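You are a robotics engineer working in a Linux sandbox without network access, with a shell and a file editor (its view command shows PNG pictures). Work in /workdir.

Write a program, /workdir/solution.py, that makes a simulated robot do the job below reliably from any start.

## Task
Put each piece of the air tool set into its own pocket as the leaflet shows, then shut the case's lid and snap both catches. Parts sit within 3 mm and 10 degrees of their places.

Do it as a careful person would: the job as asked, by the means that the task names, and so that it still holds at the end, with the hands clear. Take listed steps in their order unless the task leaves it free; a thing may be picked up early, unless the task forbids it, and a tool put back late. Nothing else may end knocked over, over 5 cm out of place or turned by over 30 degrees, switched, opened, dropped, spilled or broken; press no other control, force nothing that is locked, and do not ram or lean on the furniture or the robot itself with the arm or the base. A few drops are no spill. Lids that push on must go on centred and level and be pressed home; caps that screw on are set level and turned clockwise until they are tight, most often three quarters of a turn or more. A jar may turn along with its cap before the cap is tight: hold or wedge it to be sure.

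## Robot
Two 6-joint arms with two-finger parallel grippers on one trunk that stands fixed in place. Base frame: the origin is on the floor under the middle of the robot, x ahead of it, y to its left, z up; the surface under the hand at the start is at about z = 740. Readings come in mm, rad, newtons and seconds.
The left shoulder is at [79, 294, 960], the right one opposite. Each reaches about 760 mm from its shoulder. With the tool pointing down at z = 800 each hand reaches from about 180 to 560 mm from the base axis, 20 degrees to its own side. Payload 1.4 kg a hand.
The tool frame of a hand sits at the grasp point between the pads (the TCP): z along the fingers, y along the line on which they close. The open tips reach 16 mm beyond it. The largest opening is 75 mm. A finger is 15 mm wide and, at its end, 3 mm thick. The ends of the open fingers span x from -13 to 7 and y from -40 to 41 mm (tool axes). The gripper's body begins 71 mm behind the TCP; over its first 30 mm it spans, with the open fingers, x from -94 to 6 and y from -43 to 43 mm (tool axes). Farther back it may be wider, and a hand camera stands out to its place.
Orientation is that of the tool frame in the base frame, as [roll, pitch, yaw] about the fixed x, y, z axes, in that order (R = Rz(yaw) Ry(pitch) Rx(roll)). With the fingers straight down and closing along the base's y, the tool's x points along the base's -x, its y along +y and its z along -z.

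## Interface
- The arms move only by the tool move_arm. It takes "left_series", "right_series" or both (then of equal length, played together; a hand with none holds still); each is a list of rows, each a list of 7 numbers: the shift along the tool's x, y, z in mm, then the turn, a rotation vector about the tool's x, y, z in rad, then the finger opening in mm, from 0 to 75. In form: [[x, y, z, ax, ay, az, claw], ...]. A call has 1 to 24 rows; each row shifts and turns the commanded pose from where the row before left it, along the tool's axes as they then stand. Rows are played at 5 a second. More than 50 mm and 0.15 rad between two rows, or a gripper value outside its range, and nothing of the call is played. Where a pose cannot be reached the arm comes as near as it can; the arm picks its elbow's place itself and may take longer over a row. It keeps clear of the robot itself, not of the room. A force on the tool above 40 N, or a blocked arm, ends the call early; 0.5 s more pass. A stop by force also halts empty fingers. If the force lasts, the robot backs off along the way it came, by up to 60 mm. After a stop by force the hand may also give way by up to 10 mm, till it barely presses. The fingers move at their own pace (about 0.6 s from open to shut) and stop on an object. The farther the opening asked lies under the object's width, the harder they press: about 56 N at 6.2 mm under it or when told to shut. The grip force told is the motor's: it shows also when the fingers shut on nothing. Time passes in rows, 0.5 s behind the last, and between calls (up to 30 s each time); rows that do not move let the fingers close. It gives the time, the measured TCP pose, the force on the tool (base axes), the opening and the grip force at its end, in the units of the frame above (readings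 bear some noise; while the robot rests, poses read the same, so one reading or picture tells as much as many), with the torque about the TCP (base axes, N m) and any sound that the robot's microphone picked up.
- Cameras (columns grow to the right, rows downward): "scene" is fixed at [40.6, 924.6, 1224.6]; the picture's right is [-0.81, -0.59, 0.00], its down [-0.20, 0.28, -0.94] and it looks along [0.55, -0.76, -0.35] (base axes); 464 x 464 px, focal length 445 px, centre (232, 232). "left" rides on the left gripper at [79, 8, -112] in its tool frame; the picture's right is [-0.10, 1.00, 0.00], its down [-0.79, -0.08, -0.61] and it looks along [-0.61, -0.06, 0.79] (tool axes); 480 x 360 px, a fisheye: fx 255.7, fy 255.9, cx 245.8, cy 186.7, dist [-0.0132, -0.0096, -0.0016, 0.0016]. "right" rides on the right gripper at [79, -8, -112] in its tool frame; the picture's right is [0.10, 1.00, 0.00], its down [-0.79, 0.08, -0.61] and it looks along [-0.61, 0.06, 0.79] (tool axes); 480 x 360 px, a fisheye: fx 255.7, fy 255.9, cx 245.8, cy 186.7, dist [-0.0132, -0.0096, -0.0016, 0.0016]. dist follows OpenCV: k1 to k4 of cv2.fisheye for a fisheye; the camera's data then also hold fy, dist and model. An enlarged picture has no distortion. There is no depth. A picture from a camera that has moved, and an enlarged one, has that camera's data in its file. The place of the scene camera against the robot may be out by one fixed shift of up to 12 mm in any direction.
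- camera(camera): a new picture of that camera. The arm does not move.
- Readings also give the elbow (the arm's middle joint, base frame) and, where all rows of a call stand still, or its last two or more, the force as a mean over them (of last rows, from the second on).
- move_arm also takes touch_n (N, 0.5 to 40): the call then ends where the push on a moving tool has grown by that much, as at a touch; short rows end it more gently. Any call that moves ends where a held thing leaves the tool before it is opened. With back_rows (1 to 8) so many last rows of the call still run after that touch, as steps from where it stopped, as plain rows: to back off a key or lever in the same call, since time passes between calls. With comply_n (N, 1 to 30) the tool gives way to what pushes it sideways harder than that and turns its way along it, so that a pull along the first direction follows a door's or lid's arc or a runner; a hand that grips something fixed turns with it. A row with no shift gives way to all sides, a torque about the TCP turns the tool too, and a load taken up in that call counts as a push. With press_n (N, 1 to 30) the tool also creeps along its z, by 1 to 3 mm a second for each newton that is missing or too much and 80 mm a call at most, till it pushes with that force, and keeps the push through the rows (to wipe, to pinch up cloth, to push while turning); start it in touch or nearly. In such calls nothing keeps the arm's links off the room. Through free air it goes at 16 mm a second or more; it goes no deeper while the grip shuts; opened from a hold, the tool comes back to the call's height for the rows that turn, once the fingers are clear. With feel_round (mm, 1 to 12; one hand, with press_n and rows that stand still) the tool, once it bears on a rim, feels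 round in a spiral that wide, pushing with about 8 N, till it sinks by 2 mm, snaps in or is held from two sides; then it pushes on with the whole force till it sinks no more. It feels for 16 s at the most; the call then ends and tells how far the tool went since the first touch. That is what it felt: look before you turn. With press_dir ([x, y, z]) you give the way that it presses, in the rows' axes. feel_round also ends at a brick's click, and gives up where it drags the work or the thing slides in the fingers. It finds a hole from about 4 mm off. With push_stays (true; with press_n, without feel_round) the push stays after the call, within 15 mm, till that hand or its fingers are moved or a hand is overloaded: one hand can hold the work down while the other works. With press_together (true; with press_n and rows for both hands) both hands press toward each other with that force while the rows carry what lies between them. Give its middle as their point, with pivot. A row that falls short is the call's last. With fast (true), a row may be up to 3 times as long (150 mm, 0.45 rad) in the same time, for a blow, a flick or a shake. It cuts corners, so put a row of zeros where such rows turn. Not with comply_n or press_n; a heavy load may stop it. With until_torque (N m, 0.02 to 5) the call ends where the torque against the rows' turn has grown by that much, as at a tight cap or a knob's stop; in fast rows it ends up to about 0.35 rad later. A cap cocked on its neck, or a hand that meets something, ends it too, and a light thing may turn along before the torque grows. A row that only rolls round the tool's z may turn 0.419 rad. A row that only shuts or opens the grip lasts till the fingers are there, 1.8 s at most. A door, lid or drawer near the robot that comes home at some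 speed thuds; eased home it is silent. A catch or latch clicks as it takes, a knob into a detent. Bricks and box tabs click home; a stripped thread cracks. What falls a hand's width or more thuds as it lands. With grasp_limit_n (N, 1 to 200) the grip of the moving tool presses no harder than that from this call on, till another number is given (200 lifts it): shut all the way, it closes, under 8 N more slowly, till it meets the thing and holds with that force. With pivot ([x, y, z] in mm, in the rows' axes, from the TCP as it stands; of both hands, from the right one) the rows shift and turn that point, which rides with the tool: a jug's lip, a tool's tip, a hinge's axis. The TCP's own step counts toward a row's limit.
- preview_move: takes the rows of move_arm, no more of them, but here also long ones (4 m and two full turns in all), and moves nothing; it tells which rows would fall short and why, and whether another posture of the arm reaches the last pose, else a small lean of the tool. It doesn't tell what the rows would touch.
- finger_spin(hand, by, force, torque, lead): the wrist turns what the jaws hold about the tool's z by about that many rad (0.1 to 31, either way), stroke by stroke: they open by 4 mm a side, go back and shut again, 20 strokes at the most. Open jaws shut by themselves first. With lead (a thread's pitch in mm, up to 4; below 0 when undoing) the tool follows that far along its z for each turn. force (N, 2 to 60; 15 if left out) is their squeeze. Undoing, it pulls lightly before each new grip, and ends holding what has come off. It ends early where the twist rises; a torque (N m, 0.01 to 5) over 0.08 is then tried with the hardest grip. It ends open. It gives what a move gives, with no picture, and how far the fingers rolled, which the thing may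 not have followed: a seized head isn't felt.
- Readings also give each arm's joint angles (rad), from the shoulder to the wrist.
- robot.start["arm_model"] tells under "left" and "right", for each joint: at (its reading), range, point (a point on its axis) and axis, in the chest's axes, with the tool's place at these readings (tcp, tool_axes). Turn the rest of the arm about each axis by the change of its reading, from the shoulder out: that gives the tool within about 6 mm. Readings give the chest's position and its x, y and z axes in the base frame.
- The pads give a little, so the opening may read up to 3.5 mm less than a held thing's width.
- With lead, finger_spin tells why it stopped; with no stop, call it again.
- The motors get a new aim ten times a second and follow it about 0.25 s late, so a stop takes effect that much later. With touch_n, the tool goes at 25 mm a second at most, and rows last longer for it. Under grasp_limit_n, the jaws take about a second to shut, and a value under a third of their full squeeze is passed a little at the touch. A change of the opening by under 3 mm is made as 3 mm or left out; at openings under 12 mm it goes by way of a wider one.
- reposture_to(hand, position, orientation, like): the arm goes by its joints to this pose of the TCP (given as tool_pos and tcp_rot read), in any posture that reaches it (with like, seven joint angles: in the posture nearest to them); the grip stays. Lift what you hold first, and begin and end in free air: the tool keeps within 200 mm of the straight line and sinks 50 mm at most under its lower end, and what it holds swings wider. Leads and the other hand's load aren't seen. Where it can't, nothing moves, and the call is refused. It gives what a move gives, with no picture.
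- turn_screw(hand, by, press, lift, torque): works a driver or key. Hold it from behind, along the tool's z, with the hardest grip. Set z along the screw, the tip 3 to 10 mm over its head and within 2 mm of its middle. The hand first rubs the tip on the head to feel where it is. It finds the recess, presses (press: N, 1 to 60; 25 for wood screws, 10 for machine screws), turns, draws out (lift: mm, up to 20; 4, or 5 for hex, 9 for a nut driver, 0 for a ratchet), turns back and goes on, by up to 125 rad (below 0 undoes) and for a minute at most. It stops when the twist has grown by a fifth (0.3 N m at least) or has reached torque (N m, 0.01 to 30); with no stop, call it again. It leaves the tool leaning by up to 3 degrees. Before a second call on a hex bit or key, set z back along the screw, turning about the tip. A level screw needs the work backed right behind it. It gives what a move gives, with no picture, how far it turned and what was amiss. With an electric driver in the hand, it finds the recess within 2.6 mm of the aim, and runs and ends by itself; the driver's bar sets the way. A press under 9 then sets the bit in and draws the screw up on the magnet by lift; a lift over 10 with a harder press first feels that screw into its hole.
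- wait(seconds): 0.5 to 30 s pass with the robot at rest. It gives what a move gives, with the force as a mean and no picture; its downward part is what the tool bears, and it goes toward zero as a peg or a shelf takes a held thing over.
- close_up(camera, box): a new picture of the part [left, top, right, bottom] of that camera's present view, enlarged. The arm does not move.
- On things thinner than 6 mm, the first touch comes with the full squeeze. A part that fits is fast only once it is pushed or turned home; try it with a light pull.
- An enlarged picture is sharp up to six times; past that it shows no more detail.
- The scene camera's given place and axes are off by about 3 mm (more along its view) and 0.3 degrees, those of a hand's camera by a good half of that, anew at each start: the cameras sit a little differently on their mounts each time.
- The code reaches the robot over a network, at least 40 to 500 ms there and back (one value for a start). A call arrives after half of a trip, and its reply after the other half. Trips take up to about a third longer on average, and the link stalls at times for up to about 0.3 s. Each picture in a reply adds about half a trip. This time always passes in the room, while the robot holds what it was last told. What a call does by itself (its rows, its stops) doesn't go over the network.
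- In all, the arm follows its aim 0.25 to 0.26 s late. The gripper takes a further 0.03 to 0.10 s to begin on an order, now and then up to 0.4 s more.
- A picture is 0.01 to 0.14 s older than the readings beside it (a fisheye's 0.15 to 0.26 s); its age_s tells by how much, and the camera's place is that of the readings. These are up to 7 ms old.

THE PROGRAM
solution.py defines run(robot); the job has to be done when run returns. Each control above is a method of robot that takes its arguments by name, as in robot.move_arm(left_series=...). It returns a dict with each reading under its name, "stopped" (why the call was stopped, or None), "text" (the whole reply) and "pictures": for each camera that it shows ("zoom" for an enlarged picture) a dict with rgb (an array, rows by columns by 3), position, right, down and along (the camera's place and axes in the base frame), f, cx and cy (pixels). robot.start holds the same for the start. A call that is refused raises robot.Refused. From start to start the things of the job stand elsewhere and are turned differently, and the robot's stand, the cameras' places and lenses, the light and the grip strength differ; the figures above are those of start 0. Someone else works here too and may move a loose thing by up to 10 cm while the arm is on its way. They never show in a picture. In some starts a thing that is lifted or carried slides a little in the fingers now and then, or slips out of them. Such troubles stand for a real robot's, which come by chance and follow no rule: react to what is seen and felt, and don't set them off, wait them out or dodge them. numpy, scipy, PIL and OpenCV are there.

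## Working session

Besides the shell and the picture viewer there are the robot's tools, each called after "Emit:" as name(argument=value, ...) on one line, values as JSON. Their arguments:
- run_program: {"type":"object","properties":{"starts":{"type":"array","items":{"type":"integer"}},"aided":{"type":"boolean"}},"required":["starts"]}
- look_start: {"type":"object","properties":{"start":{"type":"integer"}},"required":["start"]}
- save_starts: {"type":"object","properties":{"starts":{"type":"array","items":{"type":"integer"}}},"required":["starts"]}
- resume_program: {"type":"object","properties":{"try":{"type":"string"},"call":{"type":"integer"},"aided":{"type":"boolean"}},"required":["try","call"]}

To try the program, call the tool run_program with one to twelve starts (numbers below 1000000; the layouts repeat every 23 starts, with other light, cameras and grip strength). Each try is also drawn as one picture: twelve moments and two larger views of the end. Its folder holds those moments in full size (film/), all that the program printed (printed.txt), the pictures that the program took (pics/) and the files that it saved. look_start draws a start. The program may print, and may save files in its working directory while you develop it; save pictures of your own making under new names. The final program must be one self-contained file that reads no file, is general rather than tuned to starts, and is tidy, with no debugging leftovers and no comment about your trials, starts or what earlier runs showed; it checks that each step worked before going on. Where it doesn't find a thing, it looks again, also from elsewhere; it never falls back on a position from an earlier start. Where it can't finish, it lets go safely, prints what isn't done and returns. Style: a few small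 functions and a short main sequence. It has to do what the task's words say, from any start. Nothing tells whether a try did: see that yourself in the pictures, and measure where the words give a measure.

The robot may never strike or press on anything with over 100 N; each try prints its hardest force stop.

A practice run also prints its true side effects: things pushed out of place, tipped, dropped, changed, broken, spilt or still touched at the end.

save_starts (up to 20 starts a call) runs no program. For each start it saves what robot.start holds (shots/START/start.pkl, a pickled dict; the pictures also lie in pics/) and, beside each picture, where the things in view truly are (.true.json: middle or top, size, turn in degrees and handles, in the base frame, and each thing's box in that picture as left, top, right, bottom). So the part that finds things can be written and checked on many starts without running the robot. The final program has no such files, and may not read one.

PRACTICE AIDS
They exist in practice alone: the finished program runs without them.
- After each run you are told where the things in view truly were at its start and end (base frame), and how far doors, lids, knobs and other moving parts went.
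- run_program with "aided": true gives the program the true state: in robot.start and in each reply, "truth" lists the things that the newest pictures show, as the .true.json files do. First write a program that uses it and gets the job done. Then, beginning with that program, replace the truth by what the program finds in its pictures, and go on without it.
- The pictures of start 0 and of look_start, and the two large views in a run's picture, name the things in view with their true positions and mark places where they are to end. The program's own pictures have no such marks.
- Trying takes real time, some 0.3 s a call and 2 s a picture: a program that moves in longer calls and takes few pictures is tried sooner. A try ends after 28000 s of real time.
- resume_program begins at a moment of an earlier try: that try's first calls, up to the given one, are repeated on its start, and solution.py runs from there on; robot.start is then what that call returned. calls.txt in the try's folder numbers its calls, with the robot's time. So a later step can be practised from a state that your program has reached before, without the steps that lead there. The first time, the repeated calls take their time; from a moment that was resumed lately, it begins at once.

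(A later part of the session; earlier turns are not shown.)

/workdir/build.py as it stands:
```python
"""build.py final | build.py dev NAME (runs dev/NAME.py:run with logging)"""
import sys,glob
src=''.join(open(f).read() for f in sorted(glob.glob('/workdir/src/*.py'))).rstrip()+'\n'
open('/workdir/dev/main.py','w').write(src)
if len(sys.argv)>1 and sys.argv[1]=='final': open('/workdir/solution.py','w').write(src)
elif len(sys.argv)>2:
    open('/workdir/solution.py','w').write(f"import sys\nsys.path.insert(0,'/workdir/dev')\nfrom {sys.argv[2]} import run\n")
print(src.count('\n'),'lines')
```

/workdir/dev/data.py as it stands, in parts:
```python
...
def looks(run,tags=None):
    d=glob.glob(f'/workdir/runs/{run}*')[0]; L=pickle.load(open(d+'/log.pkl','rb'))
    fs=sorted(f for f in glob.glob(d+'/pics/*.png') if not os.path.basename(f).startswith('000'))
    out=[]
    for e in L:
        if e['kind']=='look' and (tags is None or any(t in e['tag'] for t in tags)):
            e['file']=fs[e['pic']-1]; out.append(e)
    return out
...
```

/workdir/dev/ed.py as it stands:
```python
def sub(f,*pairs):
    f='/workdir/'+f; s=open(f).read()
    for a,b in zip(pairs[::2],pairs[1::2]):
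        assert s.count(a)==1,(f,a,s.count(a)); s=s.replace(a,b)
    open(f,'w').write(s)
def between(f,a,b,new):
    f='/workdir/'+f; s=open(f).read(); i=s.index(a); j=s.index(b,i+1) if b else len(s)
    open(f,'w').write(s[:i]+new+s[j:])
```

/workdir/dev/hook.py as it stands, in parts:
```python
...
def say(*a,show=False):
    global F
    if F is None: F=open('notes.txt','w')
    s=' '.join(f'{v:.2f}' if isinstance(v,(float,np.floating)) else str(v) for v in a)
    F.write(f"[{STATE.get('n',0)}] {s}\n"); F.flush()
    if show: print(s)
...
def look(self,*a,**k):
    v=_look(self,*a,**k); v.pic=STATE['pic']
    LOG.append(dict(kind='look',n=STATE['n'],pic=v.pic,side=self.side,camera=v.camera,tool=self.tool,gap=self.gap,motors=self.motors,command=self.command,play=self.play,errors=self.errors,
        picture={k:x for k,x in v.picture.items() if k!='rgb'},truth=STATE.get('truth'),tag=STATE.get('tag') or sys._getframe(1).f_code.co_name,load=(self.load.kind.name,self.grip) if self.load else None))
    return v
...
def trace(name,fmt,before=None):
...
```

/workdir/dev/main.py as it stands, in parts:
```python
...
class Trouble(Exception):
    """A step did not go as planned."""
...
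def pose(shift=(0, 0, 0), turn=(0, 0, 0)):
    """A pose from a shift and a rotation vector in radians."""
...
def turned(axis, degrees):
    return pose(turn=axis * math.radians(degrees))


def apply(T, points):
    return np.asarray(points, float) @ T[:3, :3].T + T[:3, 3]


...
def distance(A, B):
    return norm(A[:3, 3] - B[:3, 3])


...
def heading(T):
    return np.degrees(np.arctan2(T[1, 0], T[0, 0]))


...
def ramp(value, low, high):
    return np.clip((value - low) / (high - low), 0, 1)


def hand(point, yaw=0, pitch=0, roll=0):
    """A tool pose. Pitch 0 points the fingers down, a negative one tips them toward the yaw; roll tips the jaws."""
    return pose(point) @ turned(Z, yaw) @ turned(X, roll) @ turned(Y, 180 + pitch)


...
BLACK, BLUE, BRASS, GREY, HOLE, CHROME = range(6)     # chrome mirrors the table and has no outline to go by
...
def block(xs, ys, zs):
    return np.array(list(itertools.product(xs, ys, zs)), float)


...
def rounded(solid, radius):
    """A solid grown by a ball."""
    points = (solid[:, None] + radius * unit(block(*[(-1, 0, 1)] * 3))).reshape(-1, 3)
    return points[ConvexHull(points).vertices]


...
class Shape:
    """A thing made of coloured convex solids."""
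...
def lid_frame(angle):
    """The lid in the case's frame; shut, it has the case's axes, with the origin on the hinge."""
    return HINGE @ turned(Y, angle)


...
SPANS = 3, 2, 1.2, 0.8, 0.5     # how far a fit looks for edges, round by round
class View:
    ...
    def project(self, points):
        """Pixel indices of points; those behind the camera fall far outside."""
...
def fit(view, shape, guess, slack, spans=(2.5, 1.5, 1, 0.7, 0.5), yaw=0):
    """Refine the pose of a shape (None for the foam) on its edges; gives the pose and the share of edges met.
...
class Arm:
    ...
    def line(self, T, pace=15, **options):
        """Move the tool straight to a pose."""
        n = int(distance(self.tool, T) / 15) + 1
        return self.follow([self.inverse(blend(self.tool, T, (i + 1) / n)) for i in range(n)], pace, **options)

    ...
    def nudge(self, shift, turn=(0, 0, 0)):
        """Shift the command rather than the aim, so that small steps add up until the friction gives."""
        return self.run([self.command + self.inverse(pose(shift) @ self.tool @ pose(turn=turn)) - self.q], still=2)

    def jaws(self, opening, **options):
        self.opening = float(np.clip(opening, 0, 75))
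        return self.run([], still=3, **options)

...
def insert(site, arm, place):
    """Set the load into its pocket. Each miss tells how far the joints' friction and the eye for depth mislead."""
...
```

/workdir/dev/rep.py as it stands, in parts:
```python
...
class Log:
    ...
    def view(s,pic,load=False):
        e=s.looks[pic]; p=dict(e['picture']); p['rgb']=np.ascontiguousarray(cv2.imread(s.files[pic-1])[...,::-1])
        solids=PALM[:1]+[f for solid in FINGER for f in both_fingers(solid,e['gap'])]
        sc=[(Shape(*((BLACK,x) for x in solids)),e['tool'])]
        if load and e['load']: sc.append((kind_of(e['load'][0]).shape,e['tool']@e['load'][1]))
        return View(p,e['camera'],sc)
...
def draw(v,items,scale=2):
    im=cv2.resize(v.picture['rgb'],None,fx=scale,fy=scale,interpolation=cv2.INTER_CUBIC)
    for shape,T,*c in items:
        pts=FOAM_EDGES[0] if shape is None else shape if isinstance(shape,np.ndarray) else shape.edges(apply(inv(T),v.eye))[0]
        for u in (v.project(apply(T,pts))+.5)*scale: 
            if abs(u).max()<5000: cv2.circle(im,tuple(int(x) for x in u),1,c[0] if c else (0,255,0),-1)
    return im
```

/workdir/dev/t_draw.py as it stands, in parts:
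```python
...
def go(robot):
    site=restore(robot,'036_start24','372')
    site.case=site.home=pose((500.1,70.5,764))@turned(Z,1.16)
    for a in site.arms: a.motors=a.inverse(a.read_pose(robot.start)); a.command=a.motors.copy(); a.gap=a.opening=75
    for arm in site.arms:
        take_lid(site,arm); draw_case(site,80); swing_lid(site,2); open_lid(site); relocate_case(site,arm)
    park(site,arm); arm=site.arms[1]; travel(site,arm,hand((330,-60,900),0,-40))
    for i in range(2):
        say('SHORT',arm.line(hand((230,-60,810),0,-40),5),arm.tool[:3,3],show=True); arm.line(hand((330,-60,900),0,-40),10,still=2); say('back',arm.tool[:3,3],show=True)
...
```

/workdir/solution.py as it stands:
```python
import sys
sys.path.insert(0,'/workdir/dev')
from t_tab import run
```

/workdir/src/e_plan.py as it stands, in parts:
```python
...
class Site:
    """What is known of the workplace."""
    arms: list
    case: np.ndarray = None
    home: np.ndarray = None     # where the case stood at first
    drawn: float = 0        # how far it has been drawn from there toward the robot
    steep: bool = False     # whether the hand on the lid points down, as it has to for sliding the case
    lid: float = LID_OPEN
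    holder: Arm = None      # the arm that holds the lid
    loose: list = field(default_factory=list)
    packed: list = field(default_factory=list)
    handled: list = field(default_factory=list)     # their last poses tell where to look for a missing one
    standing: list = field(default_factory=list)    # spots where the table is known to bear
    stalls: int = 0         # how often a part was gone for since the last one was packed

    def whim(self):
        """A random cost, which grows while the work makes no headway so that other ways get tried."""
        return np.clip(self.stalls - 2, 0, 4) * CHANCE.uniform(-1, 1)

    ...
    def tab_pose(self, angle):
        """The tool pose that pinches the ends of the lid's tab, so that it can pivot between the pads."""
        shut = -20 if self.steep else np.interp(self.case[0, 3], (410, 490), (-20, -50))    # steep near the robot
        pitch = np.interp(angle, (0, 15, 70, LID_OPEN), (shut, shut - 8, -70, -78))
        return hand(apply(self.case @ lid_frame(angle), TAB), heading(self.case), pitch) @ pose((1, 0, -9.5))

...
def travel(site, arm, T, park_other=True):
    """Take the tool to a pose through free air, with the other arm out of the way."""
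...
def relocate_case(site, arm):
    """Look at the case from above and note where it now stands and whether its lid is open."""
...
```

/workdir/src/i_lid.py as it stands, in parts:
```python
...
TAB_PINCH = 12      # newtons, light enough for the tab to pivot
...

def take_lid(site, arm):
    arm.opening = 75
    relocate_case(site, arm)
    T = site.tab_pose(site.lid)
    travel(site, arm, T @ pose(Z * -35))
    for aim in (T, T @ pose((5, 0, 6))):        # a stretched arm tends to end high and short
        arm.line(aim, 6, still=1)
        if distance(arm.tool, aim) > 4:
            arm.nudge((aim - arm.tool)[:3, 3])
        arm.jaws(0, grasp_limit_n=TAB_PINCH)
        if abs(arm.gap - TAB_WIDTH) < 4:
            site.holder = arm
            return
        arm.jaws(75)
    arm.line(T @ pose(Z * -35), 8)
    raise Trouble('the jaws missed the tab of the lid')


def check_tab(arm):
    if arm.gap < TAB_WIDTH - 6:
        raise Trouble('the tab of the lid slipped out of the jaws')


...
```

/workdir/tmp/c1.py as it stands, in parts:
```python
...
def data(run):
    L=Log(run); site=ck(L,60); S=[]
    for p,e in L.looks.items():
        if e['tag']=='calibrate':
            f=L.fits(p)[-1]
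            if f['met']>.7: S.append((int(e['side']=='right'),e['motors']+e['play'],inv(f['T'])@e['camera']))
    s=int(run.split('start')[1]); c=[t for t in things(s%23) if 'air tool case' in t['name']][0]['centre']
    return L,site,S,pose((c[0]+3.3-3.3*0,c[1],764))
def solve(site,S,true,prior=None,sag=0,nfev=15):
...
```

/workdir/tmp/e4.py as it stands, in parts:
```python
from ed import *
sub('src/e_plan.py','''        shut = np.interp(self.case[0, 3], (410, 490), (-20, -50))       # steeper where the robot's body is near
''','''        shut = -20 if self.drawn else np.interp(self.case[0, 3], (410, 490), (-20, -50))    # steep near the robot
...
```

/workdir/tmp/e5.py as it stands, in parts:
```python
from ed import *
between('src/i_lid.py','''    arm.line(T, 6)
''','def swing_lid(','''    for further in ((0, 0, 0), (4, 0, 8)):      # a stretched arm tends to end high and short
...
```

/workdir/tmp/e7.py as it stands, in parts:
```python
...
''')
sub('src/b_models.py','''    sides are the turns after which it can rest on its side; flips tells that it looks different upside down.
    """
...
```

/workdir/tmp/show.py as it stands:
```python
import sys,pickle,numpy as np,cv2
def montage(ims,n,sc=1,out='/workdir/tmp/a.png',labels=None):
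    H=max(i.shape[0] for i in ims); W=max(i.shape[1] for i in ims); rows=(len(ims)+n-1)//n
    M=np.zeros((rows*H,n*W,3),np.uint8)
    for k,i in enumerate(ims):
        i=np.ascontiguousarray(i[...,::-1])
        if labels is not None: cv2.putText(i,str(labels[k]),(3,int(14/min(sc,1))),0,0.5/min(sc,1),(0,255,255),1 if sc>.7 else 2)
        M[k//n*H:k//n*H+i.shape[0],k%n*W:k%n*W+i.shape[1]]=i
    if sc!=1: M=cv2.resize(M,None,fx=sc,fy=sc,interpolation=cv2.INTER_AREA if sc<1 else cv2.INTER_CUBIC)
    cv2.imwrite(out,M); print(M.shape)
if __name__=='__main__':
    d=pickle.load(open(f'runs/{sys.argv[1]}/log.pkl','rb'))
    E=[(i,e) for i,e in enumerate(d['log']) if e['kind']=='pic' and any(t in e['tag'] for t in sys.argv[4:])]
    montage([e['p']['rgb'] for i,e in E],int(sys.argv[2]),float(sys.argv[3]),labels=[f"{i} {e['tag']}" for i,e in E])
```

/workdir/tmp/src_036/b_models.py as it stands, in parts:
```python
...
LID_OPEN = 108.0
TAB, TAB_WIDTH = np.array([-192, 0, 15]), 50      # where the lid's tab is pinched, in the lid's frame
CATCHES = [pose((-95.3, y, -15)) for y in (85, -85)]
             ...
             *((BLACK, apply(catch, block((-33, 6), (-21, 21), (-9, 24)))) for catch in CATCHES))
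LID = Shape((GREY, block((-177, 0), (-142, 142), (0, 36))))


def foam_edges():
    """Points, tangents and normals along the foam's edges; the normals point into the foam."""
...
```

```bash
cd /workdir && cat dev/rep.py; ls runs/049_start24/pics | head -40; cat tmp/v.py
```

```text
"""replay helpers: L=Log('018'); v=L.view(pic)"""
import sys,glob,pickle,os; sys.path[:0]=['/workdir/dev','/workdir/tmp']
from main import *; import main
from show import montage
np.set_printoptions(precision=1,suppress=True,linewidth=200)
def kind_of(name): return next(k for k in KINDS if name in k.name or k.name in name)
def tw(T): t=twist(T); return np.r_[t[:3],np.degrees(t[3:])]
class Log:
    def __init__(s,run):
        s.dir=sorted(glob.glob(f'/workdir/runs/{run}*'),key=len)[0]; s.log=pickle.load(open(s.dir+'/log.pkl','rb'))
        s.files=sorted((f for f in glob.glob(s.dir+'/pics/*.png') if not os.path.basename(f).startswith('000')),key=lambda f:int(os.path.basename(f).split('_')[0]))
        n=int(open(s.dir+'/notes.txt').read().split()[-1]); s.files=s.files[len(s.files)-n:]
        s.looks={e['pic']:e for e in s.log if e['kind']=='look'}
    def view(s,pic,load=False):
        e=s.looks[pic]; p=dict(e['picture']); p['rgb']=np.ascontiguousarray(cv2.imread(s.files[pic-1])[...,::-1])
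        solids=PALM[:1]+[f for solid in FINGER for f in both_fingers(solid,e['gap'])]
        sc=[(Shape(*((BLACK,x) for x in solids)),e['tool'])]
        if load and e['load']: sc.append((kind_of(e['load'][0]).shape,e['tool']@e['load'][1]))
        return View(p,e['camera'],sc)
    def fits(s,pic): return [e for e in s.log if e['kind']=='fit' and e['pic']==pic]
def draw(v,items,scale=2):
    im=cv2.resize(v.picture['rgb'],None,fx=scale,fy=scale,interpolation=cv2.INTER_CUBIC)
    for shape,T,*c in items:
        pts=FOAM_EDGES[0] if shape is None else shape if isinstance(shape,np.ndarray) else shape.edges(apply(inv(T),v.eye))[0]
        for u in (v.project(apply(T,pts))+.5)*scale: 
            if abs(u).max()<5000: cv2.circle(im,tuple(int(x) for x in u),1,c[0] if c else (0,255,0),-1)
    return im
504_zoom.json
504_zoom.png
506_zoom.json
506_zoom.png
508_zoom.json
508_zoom.png
510_zoom.json
510_zoom.png
513_zoom.json
513_zoom.png
519_zoom.json
519_zoom.png
521_zoom.json
521_zoom.png
523_zoom.json
523_zoom.png
526_zoom.json
526_zoom.png
528_zoom.json
528_zoom.png
530_zoom.json
530_zoom.png
533_zoom.json
533_zoom.png
535_zoom.json
535_zoom.png
538_zoom.json
538_zoom.png
540_zoom.json
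540_zoom.png
from rep import *
# v.py run:pic,pic run:pic ...
ims=[]
for a in sys.argv[1:]:
    r,p=a.split(':'); L=Log(r)
    for i in p.split(','): ims.append(cv2.resize(L.view(int(i)).picture['rgb'],(340,340)))
montage(ims,min(4,len(ims)))
```

```bash
cd /workdir && cat > tmp/tab1.py <<'EOF'
from rep import *
L=Log('049_start24'); ims=[]
S=Shape((GREY,block((-199,-177),(-25,25),(11,19))))
for pic,side,ang in ((2,'right',108),(3,'right',108),(4,'right',108),(6,'left',108),(7,'left',108),(8,'left',108),(9,'left',70),(10,'left',35),(11,'left',8),(12,'left',0),(13,'left',0),(14,'left',0)):
    site,_=pickle.load(open(f'runs/049_start24/ck_{side}.pkl','rb'))
    v=L.view(pic); ims.append(cv2.resize(draw(v,[(S,site.case@lid_frame(ang))],1),(340,340)))
montage(ims,4)
EOF
./py tmp/tab1.py
```

```text
(1020, 1360, 3)
```

View /workdir/tmp/a.png

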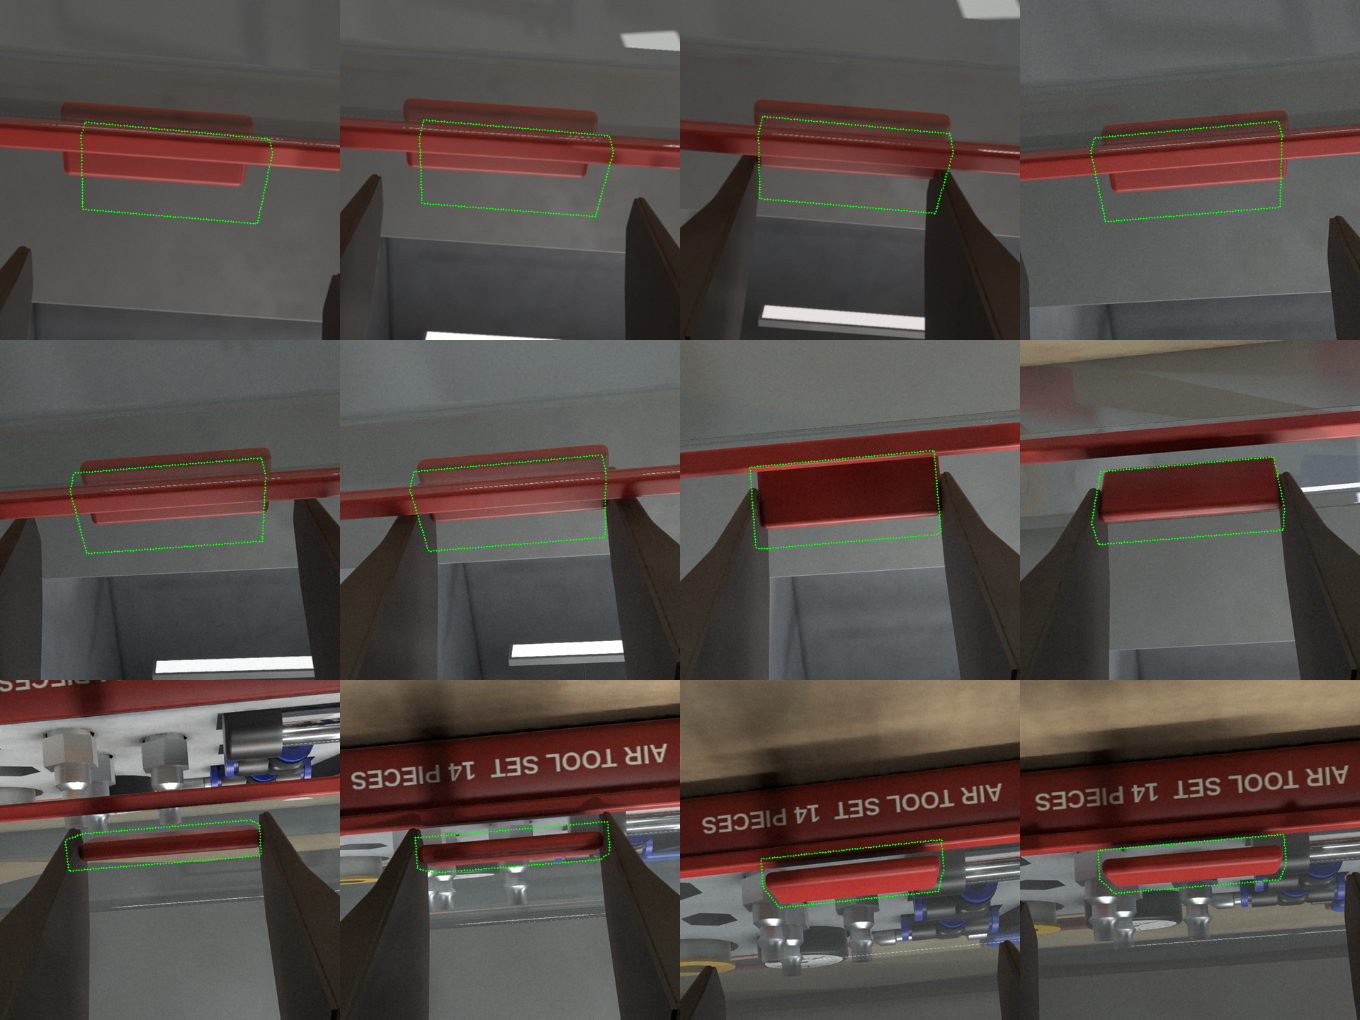

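```bash
cd /workdir && export OMP_NUM_THREADS=1 OPENBLAS_NUM_THREADS=1 && cat > tmp/tab2.py <<'EOF'
from rep import *
from scipy.optimize import least_squares
L=Log('049_start24'); data=[]
for pic,side,ang in ((2,'right',108),(3,'right',108),(6,'left',108),(7,'left',108),(9,'left',70),(10,'left',35),(11,'left',8),(13,'left',0),(14,'left',0)):
    site,_=pickle.load(open(f'runs/049_start24/ck_{side}.pkl','rb'))
    v=L.view(pic); r=v.rgb; red=ramp(np.log((r[...,0]+5)/(r[...,1]+5)),0.15,0.45)
    T=site.case@lid_frame(ang)
    m=np.zeros(red.shape,np.uint8); box=block((-204,-172),(-40,40),(-3,24)) if ang>30 else block((-199,-177),(-28,28),(11,19))
    cv2.fillConvexPoly(m,cv2.convexHull(v.project(apply(T,box)).astype(np.int32)),1)
    data.append((v,T,red,m>0,ang))
def render(v,T,d):
    S=4; im=np.zeros(tuple(np.array(v.rgb.shape[:2])*2),np.uint8)
    for solid in (rounded(block((d[0]+1,d[1]-1),(-d[8]+1,d[8]-1),(d[2]+1,d[3]-1)),1),block((d[4],d[5]),(-70,70),(d[6],d[7]))):
        cv2.fillConvexPoly(im,cv2.convexHull(((v.project(apply(T,solid))*2+.5)*16).round().astype(np.int32)),255,cv2.LINE_AA,4)
    return cv2.GaussianBlur(cv2.resize(im.astype(np.float32)/255,v.size.tolist(),interpolation=cv2.INTER_AREA),(0,0),2.5)
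def Ts(x): return [T@turned(Y,x[9+4*i+3]*(0<ang<108))@pose(x[9+4*i:12+4*i]) for i,(v,T,red,m,ang) in enumerate(data)]
B=[cv2.GaussianBlur(d[2],(0,0),2.5) for d in data]
def res(x):
    return np.r_[np.concatenate([(render(d[0],T,x)-b)[d[3]][::3] for d,T,b in zip(data,Ts(x),B)]),x[9:]*0.3,(x[8]-25)*100]
x=np.r_[-195,-177,13,18,-181,-176,0,5,25,np.zeros(4*len(data))]
x[9:17]=(3,4,0,0)*2
for it in range(14):
    r=res(x); J=np.array([(res(x+0.3*e)-r)/0.3 for e in np.eye(len(x))]).T
    x=x-np.clip(np.linalg.solve(J.T@J+0.3*np.eye(len(x)),J.T@r),-1.5,1.5)
print(norm(r),x[:9]); print(x[9:].reshape(-1,4))
ims=[]
for d,T in zip(data,Ts(x)):
    im=d[0].picture['rgb'].copy(); e=cv2.Canny((render(d[0],T,x)>0.5).astype(np.uint8)*255,50,100); im[e>0]=(0,255,0); ims.append(cv2.resize(im,(340,340),interpolation=cv2.INTER_AREA))
montage(ims,4)
EOF
time ./py tmp/tab2.py
```

```text
38.50177315557648 [-192.  -173.2   11.9   16.4 -178.3 -172.8   -0.2    4.    25. ]
[[ 5.9 -4.4 -5.7  0. ]
 [ 4.9 -3.9 -0.8  0. ]
 [-0.1  2.6  2.   0. ]
 [-1.   2.2  3.8  0. ]
 [-1.7  1.6  3.8 -1.6]
 [-1.8  0.6 -2.6  0.8]
 [-0.7  1.7 -1.1  0.7]
 [-3.2 -0.3  1.6  0. ]
 [-2.3 -0.1  0.5  0. ]]
(1020, 1360, 3)
real	0m46.749s
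user	0m25.896s
sys	0m24.379s
```

View /workdir/tmp/a.png

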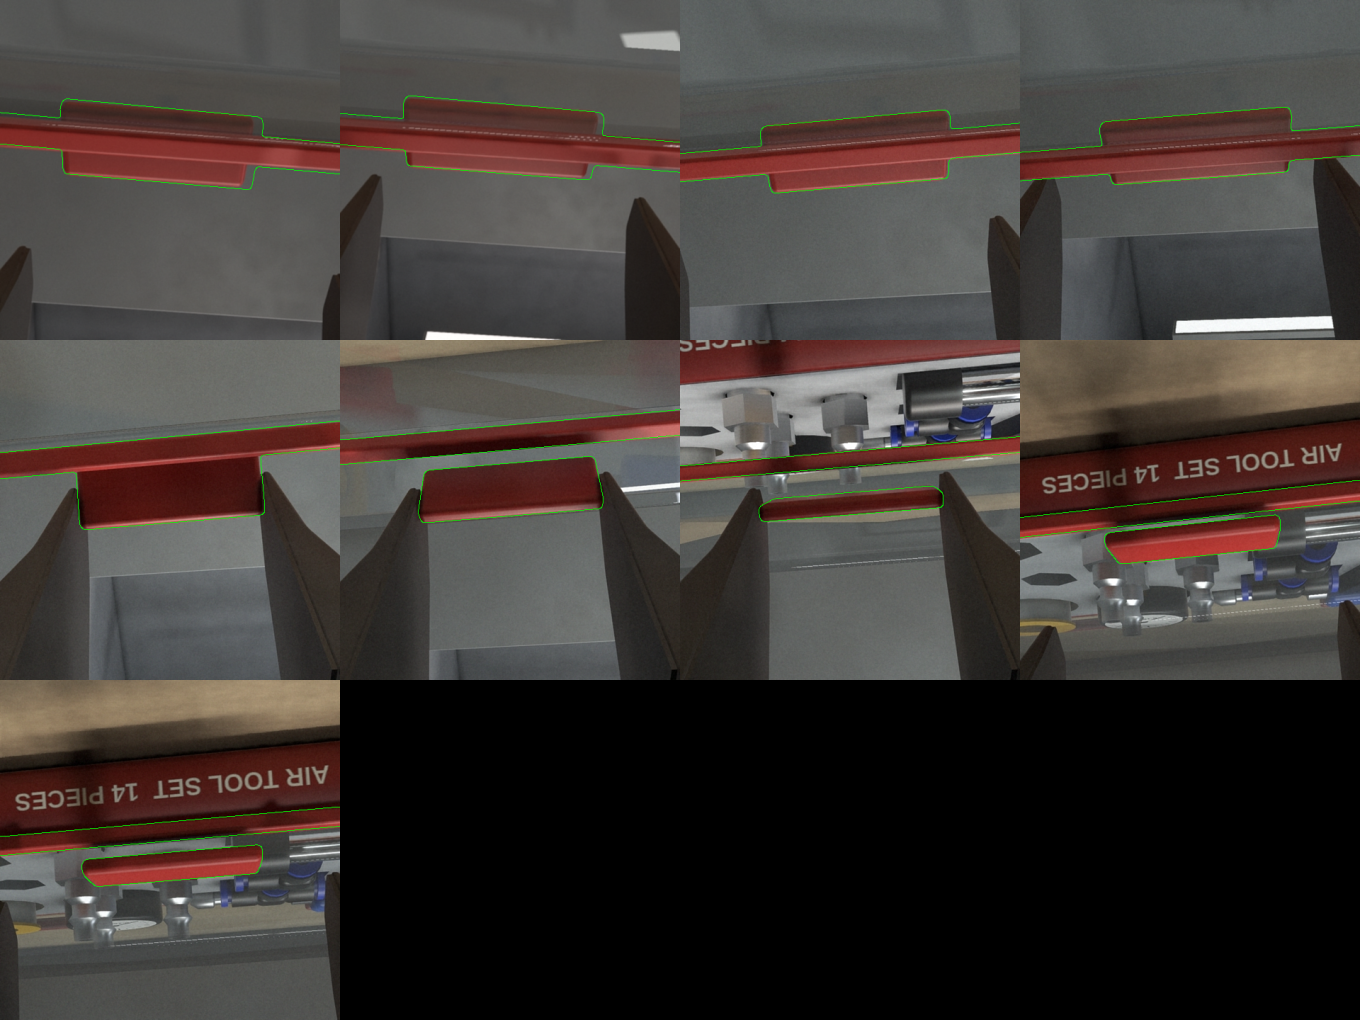

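```bash
cd /workdir && export OMP_NUM_THREADS=1 OPENBLAS_NUM_THREADS=1 && cat > tmp/tab3.py <<'EOF'
from rep import *
import time
L=Log('049_start24'); ims=[]
H=Shape((GREY,block((-193.5,-175),(-25,25),(12.5,17))),(GREY,block((-180,-174.5),(-50,50),(0,4.4))))
P=np.array([-188,0,14.7])
for pic,side,ang in ((2,'right',108),(3,'right',108),(6,'left',108),(7,'left',108),(13,'left',0),(14,'left',0)):
    site,_=pickle.load(open(f'runs/049_start24/ck_{side}.pkl','rb'))
    v=L.view(pic); lid=site.case@lid_frame(ang); t=time.time()
    rs=[fit(v,H,lid@pose(s),(4,4,3,.5,.5,1.5),(4,*SPANS)) for s in block((-5,0,5),(-4,4),(-2,2))]
    rs.sort(key=lambda e:-e[1]); print(pic,time.time()-t,[(round(float(m),2),(apply(inv(lid)@T,P)-P).round(1).tolist()) for T,m in rs[:12:2]])
    ims.append(cv2.resize(draw(v,[(H,rs[0][0])],1),(340,340)))
montage(ims,3)
EOF
./py tmp/tab3.py
```

```text
2 0.4127326011657715 [(0.96, [2.8, -5.6, 4.0]), (0.8, [2.4, 4.1, 5.3]), (0.45, [-5.8, 4.1, 4.0]), (0.39, [-7.4, -8.4, 19.9]), (0.38, [-1.1, -2.9, -2.9]), (0.26, [-4.3, 3.3, 13.4])]
3 0.41234374046325684 [(0.91, [1.4, -5.1, 7.6]), (0.81, [1.8, 4.1, 7.4]), (0.45, [-6.7, 5.6, 5.6]), (0.44, [-6.7, 3.3, 5.5]), (0.42, [-7.4, -5.4, 6.3]), (0.35, [-4.7, -6.0, 14.5])]
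6 0.40804600715637207 [(0.98, [-0.9, 2.5, 6.7]), (0.85, [-1.8, -2.0, 8.5]), (0.51, [1.7, 1.9, 11.7]), (0.45, [-4.7, 4.3, -1.2]), (0.45, [-5.2, -6.0, -0.2]), (0.3, [-2.2, 2.8, 3.0])]
7 0.5106275081634521 [(0.99, [-0.5, 2.2, 4.9]), (0.99, [-0.5, 2.2, 4.9]), (0.99, [-0.5, 2.2, 5.0]), (0.83, [-0.5, -4.0, 5.0]), (0.33, [-15.4, -6.9, 11.5]), (0.31, [-13.1, 5.3, 8.2])]
13 0.5489680767059326 [(0.94, [2.2, -0.4, -0.1]), (0.93, [2.0, -0.5, -0.0]), (0.93, [2.4, -0.5, -0.2]), (0.88, [2.1, 3.5, -0.1]), (0.66, [-8.1, 5.5, -2.6]), (0.34, [12.8, -0.3, -1.1])]
14 0.5622463226318359 [(0.96, [2.4, -0.2, -0.7]), (0.95, [2.0, -0.3, -0.7]), (0.92, [-0.1, -2.4, -0.1]), (0.77, [-4.3, 6.3, 1.0]), (0.67, [14.8, 6.2, 0.4]), (0.65, [-5.1, 6.5, 0.5])]
(680, 1020, 3)
```

View /workdir/tmp/a.png

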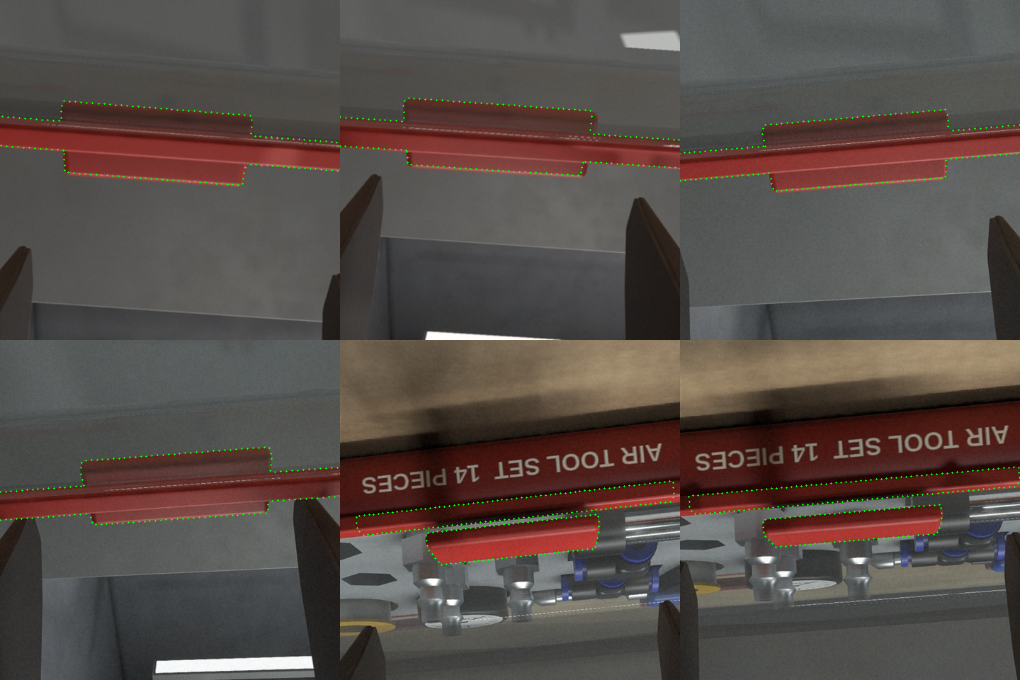

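```bash
cd /workdir && export OMP_NUM_THREADS=1 OPENBLAS_NUM_THREADS=1 && cat > tmp/tab3.py <<'EOF'
from rep import *
import time
L=Log('049_start24'); ims=[]
H=Shape((GREY,rounded(block((-192,-176.3),(-23.6,23.6),(13.9,15.4)),1.4)),(GREY,rounded(block((-178.7,-175.8),(-50,50),(1.2,3)),1.2)))
P=np.array([-188,0,14.7])
for pic,side,ang in ((2,'right',108),(3,'right',108),(4,'right',108),(6,'left',108),(7,'left',108),(8,'left',108),(9,'left',70),(10,'left',35),(11,'left',8),(12,'left',0),(13,'left',0),(14,'left',0)):
    site,_=pickle.load(open(f'runs/049_start24/ck_{side}.pkl','rb'))
    v=L.view(pic); lid=site.case@lid_frame(ang); t=time.time()
    rs=[fit(v,H,lid@pose(s),(4,4,3,1.5,1.5,1.5),(4,*SPANS)) for s in block((-4,0,4),(-4,4),(-2,3))]
    rs.sort(key=lambda e:-e[1]); print(pic,[(round(float(m),2),(apply(inv(lid)@T,P)-P).round(1).tolist()) for T,m in rs[:2]],'pinch in lid',apply(inv(rs[0][0])@L.looks[pic]['tool'],(-1,0,11)))
EOF
./py tmp/tab3.py
```

```text
2 [(0.87, [6.8, -6.2, -3.8]), (0.82, [7.0, -5.8, -4.0])] pinch in lid [-203.8    7.6  -18.3]
3 [(0.76, [7.3, -3.7, -1.8]), (0.74, [7.4, -3.7, -2.0])] pinch in lid [-209.3    2.    15.4]
4 [(0.8, [7.0, -0.9, -2.3]), (0.8, [7.2, -0.8, -2.5])] pinch in lid [-201.1   -1.7   19.7]
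6 [(0.83, [3.9, 3.5, -1.9]), (0.81, [4.1, 1.6, -2.3])] pinch in lid [-193.9   -7.8  -20.1]
7 [(0.79, [2.4, 2.1, 1.3]), (0.74, [3.4, 1.6, -0.1])] pinch in lid [-197.4   -4.6   12.9]
8 [(0.83, [3.7, 0.9, -0.3]), (0.81, [3.5, 1.0, 0.0])] pinch in lid [-194.6    0.6   17.4]
9 [(0.99, [0.3, 1.3, 0.0]), (0.99, [0.4, 1.3, 0.0])] pinch in lid [-191.8    0.1   15.4]
10 [(0.7, [-2.0, 0.9, -1.8]), (0.7, [-1.9, 1.0, -1.7])] pinch in lid [-189.4   -0.3   19. ]
11 [(0.98, [-7.8, 3.3, 0.2]), (0.98, [-7.5, 3.2, 0.2])] pinch in lid [-180.9   -1.8   17.1]
12 [(0.94, [6.8, -2.6, -1.2]), (0.94, [7.0, 2.0, -1.2])] pinch in lid [-196.2    1.9   17.1]
13 [(0.91, [-6.5, -0.9, 2.4]), (0.91, [-7.6, 1.0, 2.9])] pinch in lid [-197.6    0.1   47.7]
14 [(0.91, [-4.5, -0.3, 0.6]), (0.91, [-4.6, 0.1, 0.6])] pinch in lid [-215.2   -0.7   35.6]
```

```bash
cd /workdir && export OMP_NUM_THREADS=1 OPENBLAS_NUM_THREADS=1 && cat > tmp/tab3.py <<'EOF'
from rep import *
import time
L=Log('049_start24'); ims=[]
P=np.array([-188,0,14.7])
for e in (0.15,0.25,0.35):
  H=Shape((GREY,block((-193.5+e,-175-e),(-25,25),(12.5+e,17-e))),(GREY,block((-180+e,-174.5-e),(-50,50),(e,4.4-e))))
  for pic,side,ang in ((2,'right',108),(3,'right',108),(4,'right',108),(6,'left',108),(7,'left',108),(8,'left',108),(9,'left',70),(13,'left',0),(14,'left',0)):
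    site,_=pickle.load(open(f'runs/049_start24/ck_{side}.pkl','rb'))
    v=L.view(pic); lid=site.case@lid_frame(ang); t=time.time()
    rs=[fit(v,H,lid@pose(s),(2,2,1,.5,.5,1.5),(4,*SPANS)) for s in block((-4,0,4),(-4,4),(-2,3))]
    rs.sort(key=lambda e:-e[1]); print(e,pic,[(round(float(m),2),(apply(inv(lid)@T,P)-P).round(1).tolist()) for T,m in rs[:2]],'pinch in lid',apply(inv(rs[0][0])@L.looks[pic]['tool'],(-1,0,11)))
EOF
./py tmp/tab3.py
```

```text
0.15 2 [(0.88, [3.5, -5.5, 2.9]), (0.87, [4.2, -5.4, 1.4])] pinch in lid [-201.4    7.3  -24.3]
0.15 3 [(0.96, [3.5, -4.4, 4.3]), (0.95, [3.6, -4.5, 4.2])] pinch in lid [-205.4    2.6   10.2]
0.15 4 [(0.96, [3.9, -1.3, 2.0]), (0.95, [3.0, -1.2, 3.3])] pinch in lid [-198.    -1.5   15.6]
0.15 6 [(0.91, [0.3, 2.5, 4.6]), (0.88, [2.9, 3.4, -1.0])] pinch in lid [-190.9   -6.9  -26.4]
0.15 7 [(0.94, [1.1, 2.7, 2.6]), (0.94, [1.3, 2.7, 2.4])] pinch in lid [-196.2   -5.    11.7]
0.15 8 [(0.97, [0.1, 1.5, 4.6]), (0.96, [0.0, 1.5, 4.7])] pinch in lid [-191.     0.1   12.6]
0.15 9 [(0.89, [0.4, 1.5, -0.4]), (0.88, [0.3, 1.1, -0.5])] pinch in lid [-191.8   -0.2   15.7]
0.15 13 [(0.8, [1.3, -0.4, 0.0]), (0.77, [-2.9, 0.7, 1.5])] pinch in lid [-205.7   -0.2   50.1]
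0.15 14 [(0.81, [1.2, -0.3, -0.6]), (0.74, [-7.2, 6.0, 1.5])] pinch in lid [-221.    -0.9   36.8]
0.25 2 [(0.83, [3.8, -5.5, 2.1]), (0.81, [5.0, -5.1, -0.1])] pinch in lid [-201.6    7.2  -23.5]
0.25 3 [(0.95, [4.0, -4.5, 3.4]), (0.95, [4.1, -4.5, 3.3])] pinch in lid [-206.     2.6   11.1]
0.25 4 [(0.88, [6.2, -0.4, -1.7]), (0.87, [3.6, -1.3, 2.4])] pinch in lid [-200.2   -2.5   19.5]
0.25 6 [(0.97, [0.7, 2.5, 3.9]), (0.92, [2.4, 3.2, 0.5])] pinch in lid [-192.1   -7.   -25.6]
0.25 7 [(0.9, [0.4, 2.2, 4.2]), (0.85, [3.3, 1.3, -0.5])] pinch in lid [-195.5   -4.6   10.1]
0.25 8 [(0.91, [2.5, 1.0, 1.3]), (0.9, [0.5, 1.5, 4.0])] pinch in lid [-193.3    0.5   15.9]
0.25 9 [(0.88, [0.5, 1.3, 0.7]), (0.88, [0.5, 1.3, 0.8])] pinch in lid [-192.     0.    14.7]
0.25 13 [(0.69, [0.1, -0.2, 0.5]), (0.67, [-0.5, -0.3, 0.5])] pinch in lid [-204.    -0.6   49.8]
0.25 14 [(0.85, [-1.2, 6.6, -0.2]), (0.83, [-0.5, -0.0, -0.3])] pinch in lid [-218.8   -7.8   36. ]
0.35 2 [(0.78, [5.9, -4.8, -1.9]), (0.73, [6.0, 4.0, -1.9])] pinch in lid [-203.6    6.5  -19.7]
0.35 3 [(0.86, [6.1, -3.9, 0.1]), (0.84, [4.8, -4.3, 2.2])] pinch in lid [-208.     1.9   14.1]
0.35 4 [(0.84, [6.5, -0.6, -1.8]), (0.82, [5.2, -1.2, 0.2])] pinch in lid [-200.6   -2.3   19.5]
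0.35 6 [(0.81, [0.8, 2.6, 3.4]), (0.81, [3.1, 3.4, -0.6])] pinch in lid [-191.4   -7.1  -25.2]
0.35 7 [(0.87, [0.9, 2.3, 3.5]), (0.85, [1.0, 2.3, 3.3])] pinch in lid [-196.    -4.6   10.9]
0.35 8 [(0.81, [3.2, 2.7, 0.4]), (0.8, [1.2, 1.3, 3.2])] pinch in lid [-194.1   -1.1   16.8]
0.35 9 [(0.98, [0.4, 1.5, 0.1]), (0.98, [0.5, 1.4, 0.2])] pinch in lid [-191.9   -0.1   15.4]
0.35 13 [(0.8, [-5.7, -1.2, 2.2]), (0.72, [-5.8, 5.9, 2.3])] pinch in lid [-198.6    0.5   47.9]
0.35 14 [(0.85, [-6.8, 4.5, 1.1]), (0.84, [-3.2, 5.4, 0.2])] pinch in lid [-212.9   -5.7   35. ]
```

```bash
cd /workdir && cat > tmp/e1.py <<'EOF'
import sys; sys.path.insert(0,'dev')
from ed import *
between('src/i_lid.py','def take_lid(site, arm):','def check_tab','''def sight_tab(site, arm):
    """How far the tab shows from where the arm expects it."""
    lid = site.case @ lid_frame(site.lid)
    view = arm.look(apply(lid, TAB), 45)
    seen, met = max((fit(view, TAB_AND_RIM, lid @ pose(shift), (2, 2, 1, 0.5, 0.5, 1.5), (4, *SPANS))
                     for shift in block((-5, 0, 5), (-4, 4), (-2, 3))), key=lambda entry: entry[1])
    return np.clip(apply(seen, TAB) - apply(lid, TAB), -8, 8) * (met > 0.75)


def take_lid(site, arm):
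    arm.opening, site.tab_miss = 75, 0
    relocate_case(site, arm)
    T = site.tab_pose(site.lid)
    travel(site, arm, T @ pose(Z * -35))
    site.tab_miss = sight_tab(site, arm)
    T = pose(site.tab_miss) @ T
    for aim in (T, T @ pose((3, 0, 6))):        # a stretched arm tends to end high and short
        arm.line(aim, 6, still=1)
        for _ in range(2):
            if distance(arm.tool, aim) > 3:
                arm.nudge(0.8 * (aim - arm.tool)[:3, 3])
        arm.jaws(0, grasp_limit_n=TAB_PINCH)
        if abs(arm.gap - TAB_WIDTH) < 4:
            site.holder = arm
            return
        arm.jaws(75)
    arm.line(T @ pose(Z * -35), 8)
    raise Trouble('the jaws missed the tab of the lid')


''')
sub('src/e_plan.py','''    holder: Arm = None      # the arm that holds the lid
''','''    holder: Arm = None      # the arm that holds the lid
    tab_miss: np.ndarray = 0    # how far that arm has to aim off at the open lid's tab
''')
sub('src/e_plan.py','''        return hand(apply(self.case @ lid_frame(angle), TAB), heading(self.case), pitch) @ pose((1, 0, -9.5))''',
'''        tab = apply(self.case @ lid_frame(angle), TAB) + self.tab_miss * angle / LID_OPEN
        return hand(tab, heading(self.case), pitch) @ pose((1, 0, -10.5))''')
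sub('src/b_models.py',"np.array([-192, 0, 15]), 50 ","np.array([-188, 0, 15]), 50 ")
sub('src/b_models.py','''LID = Shape((GREY, block((-177, 0), (-142, 142), (0, 36))))
''','''LID = Shape((GREY, block((-177, 0), (-142, 142), (0, 36))))
TAB_AND_RIM = Shape((GREY, block((-193.4, -175.1), (-25, 25), (12.6, 16.9))),
                    (GREY, block((-179.9, -174.6), (-50, 50), (0.1, 4.3))))
''')
EOF
./py tmp/e1.py; cat >> dev/hook.py <<'EOF'
trace('sight_tab',lambda r,site,arm: say('TAB pic',STATE['pic'],arm.side,r,'met',float(max(STATE['fits']))),lambda *a: STATE.update(fits=[]))
EOF
python3 build.py dev t_draw; awk 'length>120' src/*.py; sed -i 's/site.arms:$/site.arms[::-1]+site.arms[::-1]:/' dev/t_draw.py; cat dev/t_draw.py
```

```text
2000 lines
"""draw and push back with both arms, then fetch the gauge"""
from hook import *
from main import *
import main
def go(robot):
    site=restore(robot,'036_start24','372')
    site.case=site.home=pose((500.1,70.5,764))@turned(Z,1.16)
    for a in site.arms: a.motors=a.inverse(a.read_pose(robot.start)); a.command=a.motors.copy(); a.gap=a.opening=75
    for arm in site.arms[::-1]+site.arms[::-1]:
        take_lid(site,arm); draw_case(site,80); swing_lid(site,2); open_lid(site); relocate_case(site,arm)
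    park(site,arm); arm=site.arms[1]; travel(site,arm,hand((330,-60,900),0,-40))
    for i in range(2):
        say('SHORT',arm.line(hand((230,-60,810),0,-40),5),arm.tool[:3,3],show=True); arm.line(hand((330,-60,900),0,-40),10,still=2); say('back',arm.tool[:3,3],show=True)
run=wrap(go)
```

Emit:
resume_program(try="041_start24", call=450, aided=true)

```text
start 24: the program ran to its end; ended at 1340 s after 170 calls; force stops 0; side effects: none; picture: runs/050_start24/film.png
truly, at the start (base frame, mm): blow gun middle [652.0, 335.0, 751.0], turned 128.0 degrees; dial gauge middle [663.0, -10.0, 752.0], turned -78.0 degrees; thread tape roll middle [521.0, -217.0, 749.0], turned -163.0 degrees; tire chuck middle [369.0, 268.0, 749.0], turned -107.0 degrees; quick coupler middle [625.0, -122.0, 762.0], turned 101.0 degrees; hex reducer middle [561.0, -404.0, 755.0], turned -12.0 degrees; quick coupler middle [622.0, -395.0, 762.0], turned -26.0 degrees; hex reducer middle [346.0, -238.0, 755.0], turned 37.0 degrees; steel nipple middle [605.0, -195.0, 760.0], turned -5.0 degrees; steel nipple middle [354.0, 47.0, 760.0], turned 75.0 degrees; steel nipple middle [373.0, -100.0, 760.0], turned -105.0 degrees; tee connector middle [652.0, 494.0, 748.0], turned -143.0 degrees; elbow connector middle [446.0, 402.0, 748.0], turned -1.0 degrees; straight connector middle [492.0, 334.0, 748.0], turned -88.0 degrees; left case catch middle [396.0, 135.0, 757.0], turned to 60.0 degrees (shut 0.0, open 60.0); air tool case middle [502.0, 50.0, 752.0], turned -90.0 degrees
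truly, at the end (base frame, mm): blow gun middle [521.0, 109.0, 766.0], turned -92.0 degrees; dial gauge middle [525.0, 7.0, 766.0], turned -91.0 degrees; thread tape roll middle [534.0, -57.0, 767.0], turned -134.0 degrees; tire chuck middle [432.0, 122.0, 768.0], turned -92.0 degrees; quick coupler middle [625.0, -122.0, 762.0], turned 101.0 degrees; hex reducer middle [561.0, -404.0, 755.0], turned -12.0 degrees; quick coupler middle [622.0, -395.0, 762.0], turned -26.0 degrees; hex reducer middle [346.0, -238.0, 755.0], turned 37.0 degrees; steel nipple middle [425.0, 15.0, 774.0], turned 24.0 degrees; steel nipple middle [464.0, 14.0, 774.0], turned 29.0 degrees; steel nipple middle [446.0, 46.0, 774.0], turned -32.0 degrees; tee connector middle [510.0, 86.0, 767.0], turned -92.0 degrees; elbow connector middle [466.0, 85.0, 767.0], turned -92.0 degrees; straight connector middle [464.0, 146.0, 768.0], turned -92.0 degrees; right case catch middle [379.0, -35.0, 757.0], turned to 60.0 degrees (shut 0.0, open 60.0); air tool case middle [487.0, 47.0, 752.0], turned -92.0 degrees
truly, parts that move: left case catch turns from 0 (shut) to 60 (open) degrees: 60 at the start, 60 to 60 on the way, 60 at the end; clear case lid turns from 0 (shut) to 108 (open) degrees: 108 at the start, 2.3 to 108 on the way, 108 at the end; right case catch turns from 0 (shut) to 60 (open) degrees: 60 at the start, 60 to 60 on the way, 60 at the end
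SHORT a pose is out of reach [261.7 -59.3 840.4]
back [330.2 -60.3 898.3]
SHORT a pose is out of reach [263.8 -60.5 839.5]
back [329.  -61.  898.7]
real 351.22 cpu 10.38 calls 542 pics 12
```

```bash
cd /workdir && W=150 ./n 050_start24 | grep -v "SWING\|REPOST"; python3 build.py dev t_full
```

```text
[374] RELOCATE pic 1 right met 0.93 [500.7 70.7] 1.13
[376] TAB pic 2 right [ 0.9 -5.5 -3.8] met 0.88
[391] DRAWN 80 of 80 [425.9 70.8] true [421.0, 44.0, 752.0]
[408] DRAWN 0 of 0 [495.6 68.6] true [488.0, 41.0, 752.0]
[414] RELOCATE pic 3 right met 0.92 [496.7 66.9] 0.80
[417] RELOCATE pic 4 left met 0.93 [496.5 67.3] 0.73
[419] TAB pic 5 left [ 4.2 1.5 -1.2] met 0.97
[430] reply: None ["left hand out of reach, approached as far as the arm can: row 1 (row 1: the arm would meet the robot's body; short by 14.0 mm and 
[433] DRAWN 80 of 80 [458.2 60.1] true [448.0, 40.0, 752.0]
[446] DRAWN 0 of 0 [495. 72.3] true [488.0, 46.0, 752.0]
[452] RELOCATE pic 6 left met 0.92 [496.5 71.5] 1.25
[455] RELOCATE pic 7 right met 0.89 [498.3 72.6] 1.47
[457] TAB pic 8 right [-3.4 -5.2 -4.9] met 0.91
[471] DRAWN 80 of 80 [426.5 71.5] true [424.0, 44.0, 752.0]
[489] DRAWN 0 of 0 [498.1 66.2] true [494.0, 39.0, 752.0]
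[495] RELOCATE pic 9 right met 0.91 [503. 65.2] 0.96
[498] RELOCATE pic 10 left met 0.92 [502.3 65.3] 0.69
[500] TAB pic 11 left [ 4.4 2.2 -1.5] met 0.99
[510] reply: None ["left hand out of reach, approached as far as the arm can: row 1 (row 1: the arm would meet the robot's body; short by 9.0 mm and 0
[513] DRAWN 80 of 80 [447.8 62.5] true [440.0, 42.0, 752.0]
[528] DRAWN 0 of 0 [494.1 73. ] true [487.0, 47.0, 752.0]
[534] RELOCATE pic 12 left met 0.92 [494.5 71.5] 1.14
[537] reply: None ["right hand out of reach, approached as far as the arm can: row 20 (row 20: the arm would meet the robot's body; short by 4.0 mm an
[538] SHORT a pose is out of reach [261.7 -59.3 840.4]
[539] back [330.2 -60.3 898.3]
[540] reply: None ["right hand out of reach, approached as far as the arm can: row 20 (row 20: the arm would meet the robot's body; short by 5.0 mm an
[541] SHORT a pose is out of reach [263.8 -60.5 839.5]
[542] back [329. -61. 898.7]
[542] real 351.22 cpu 10.38 calls 542 pics 12
2000 lines
```

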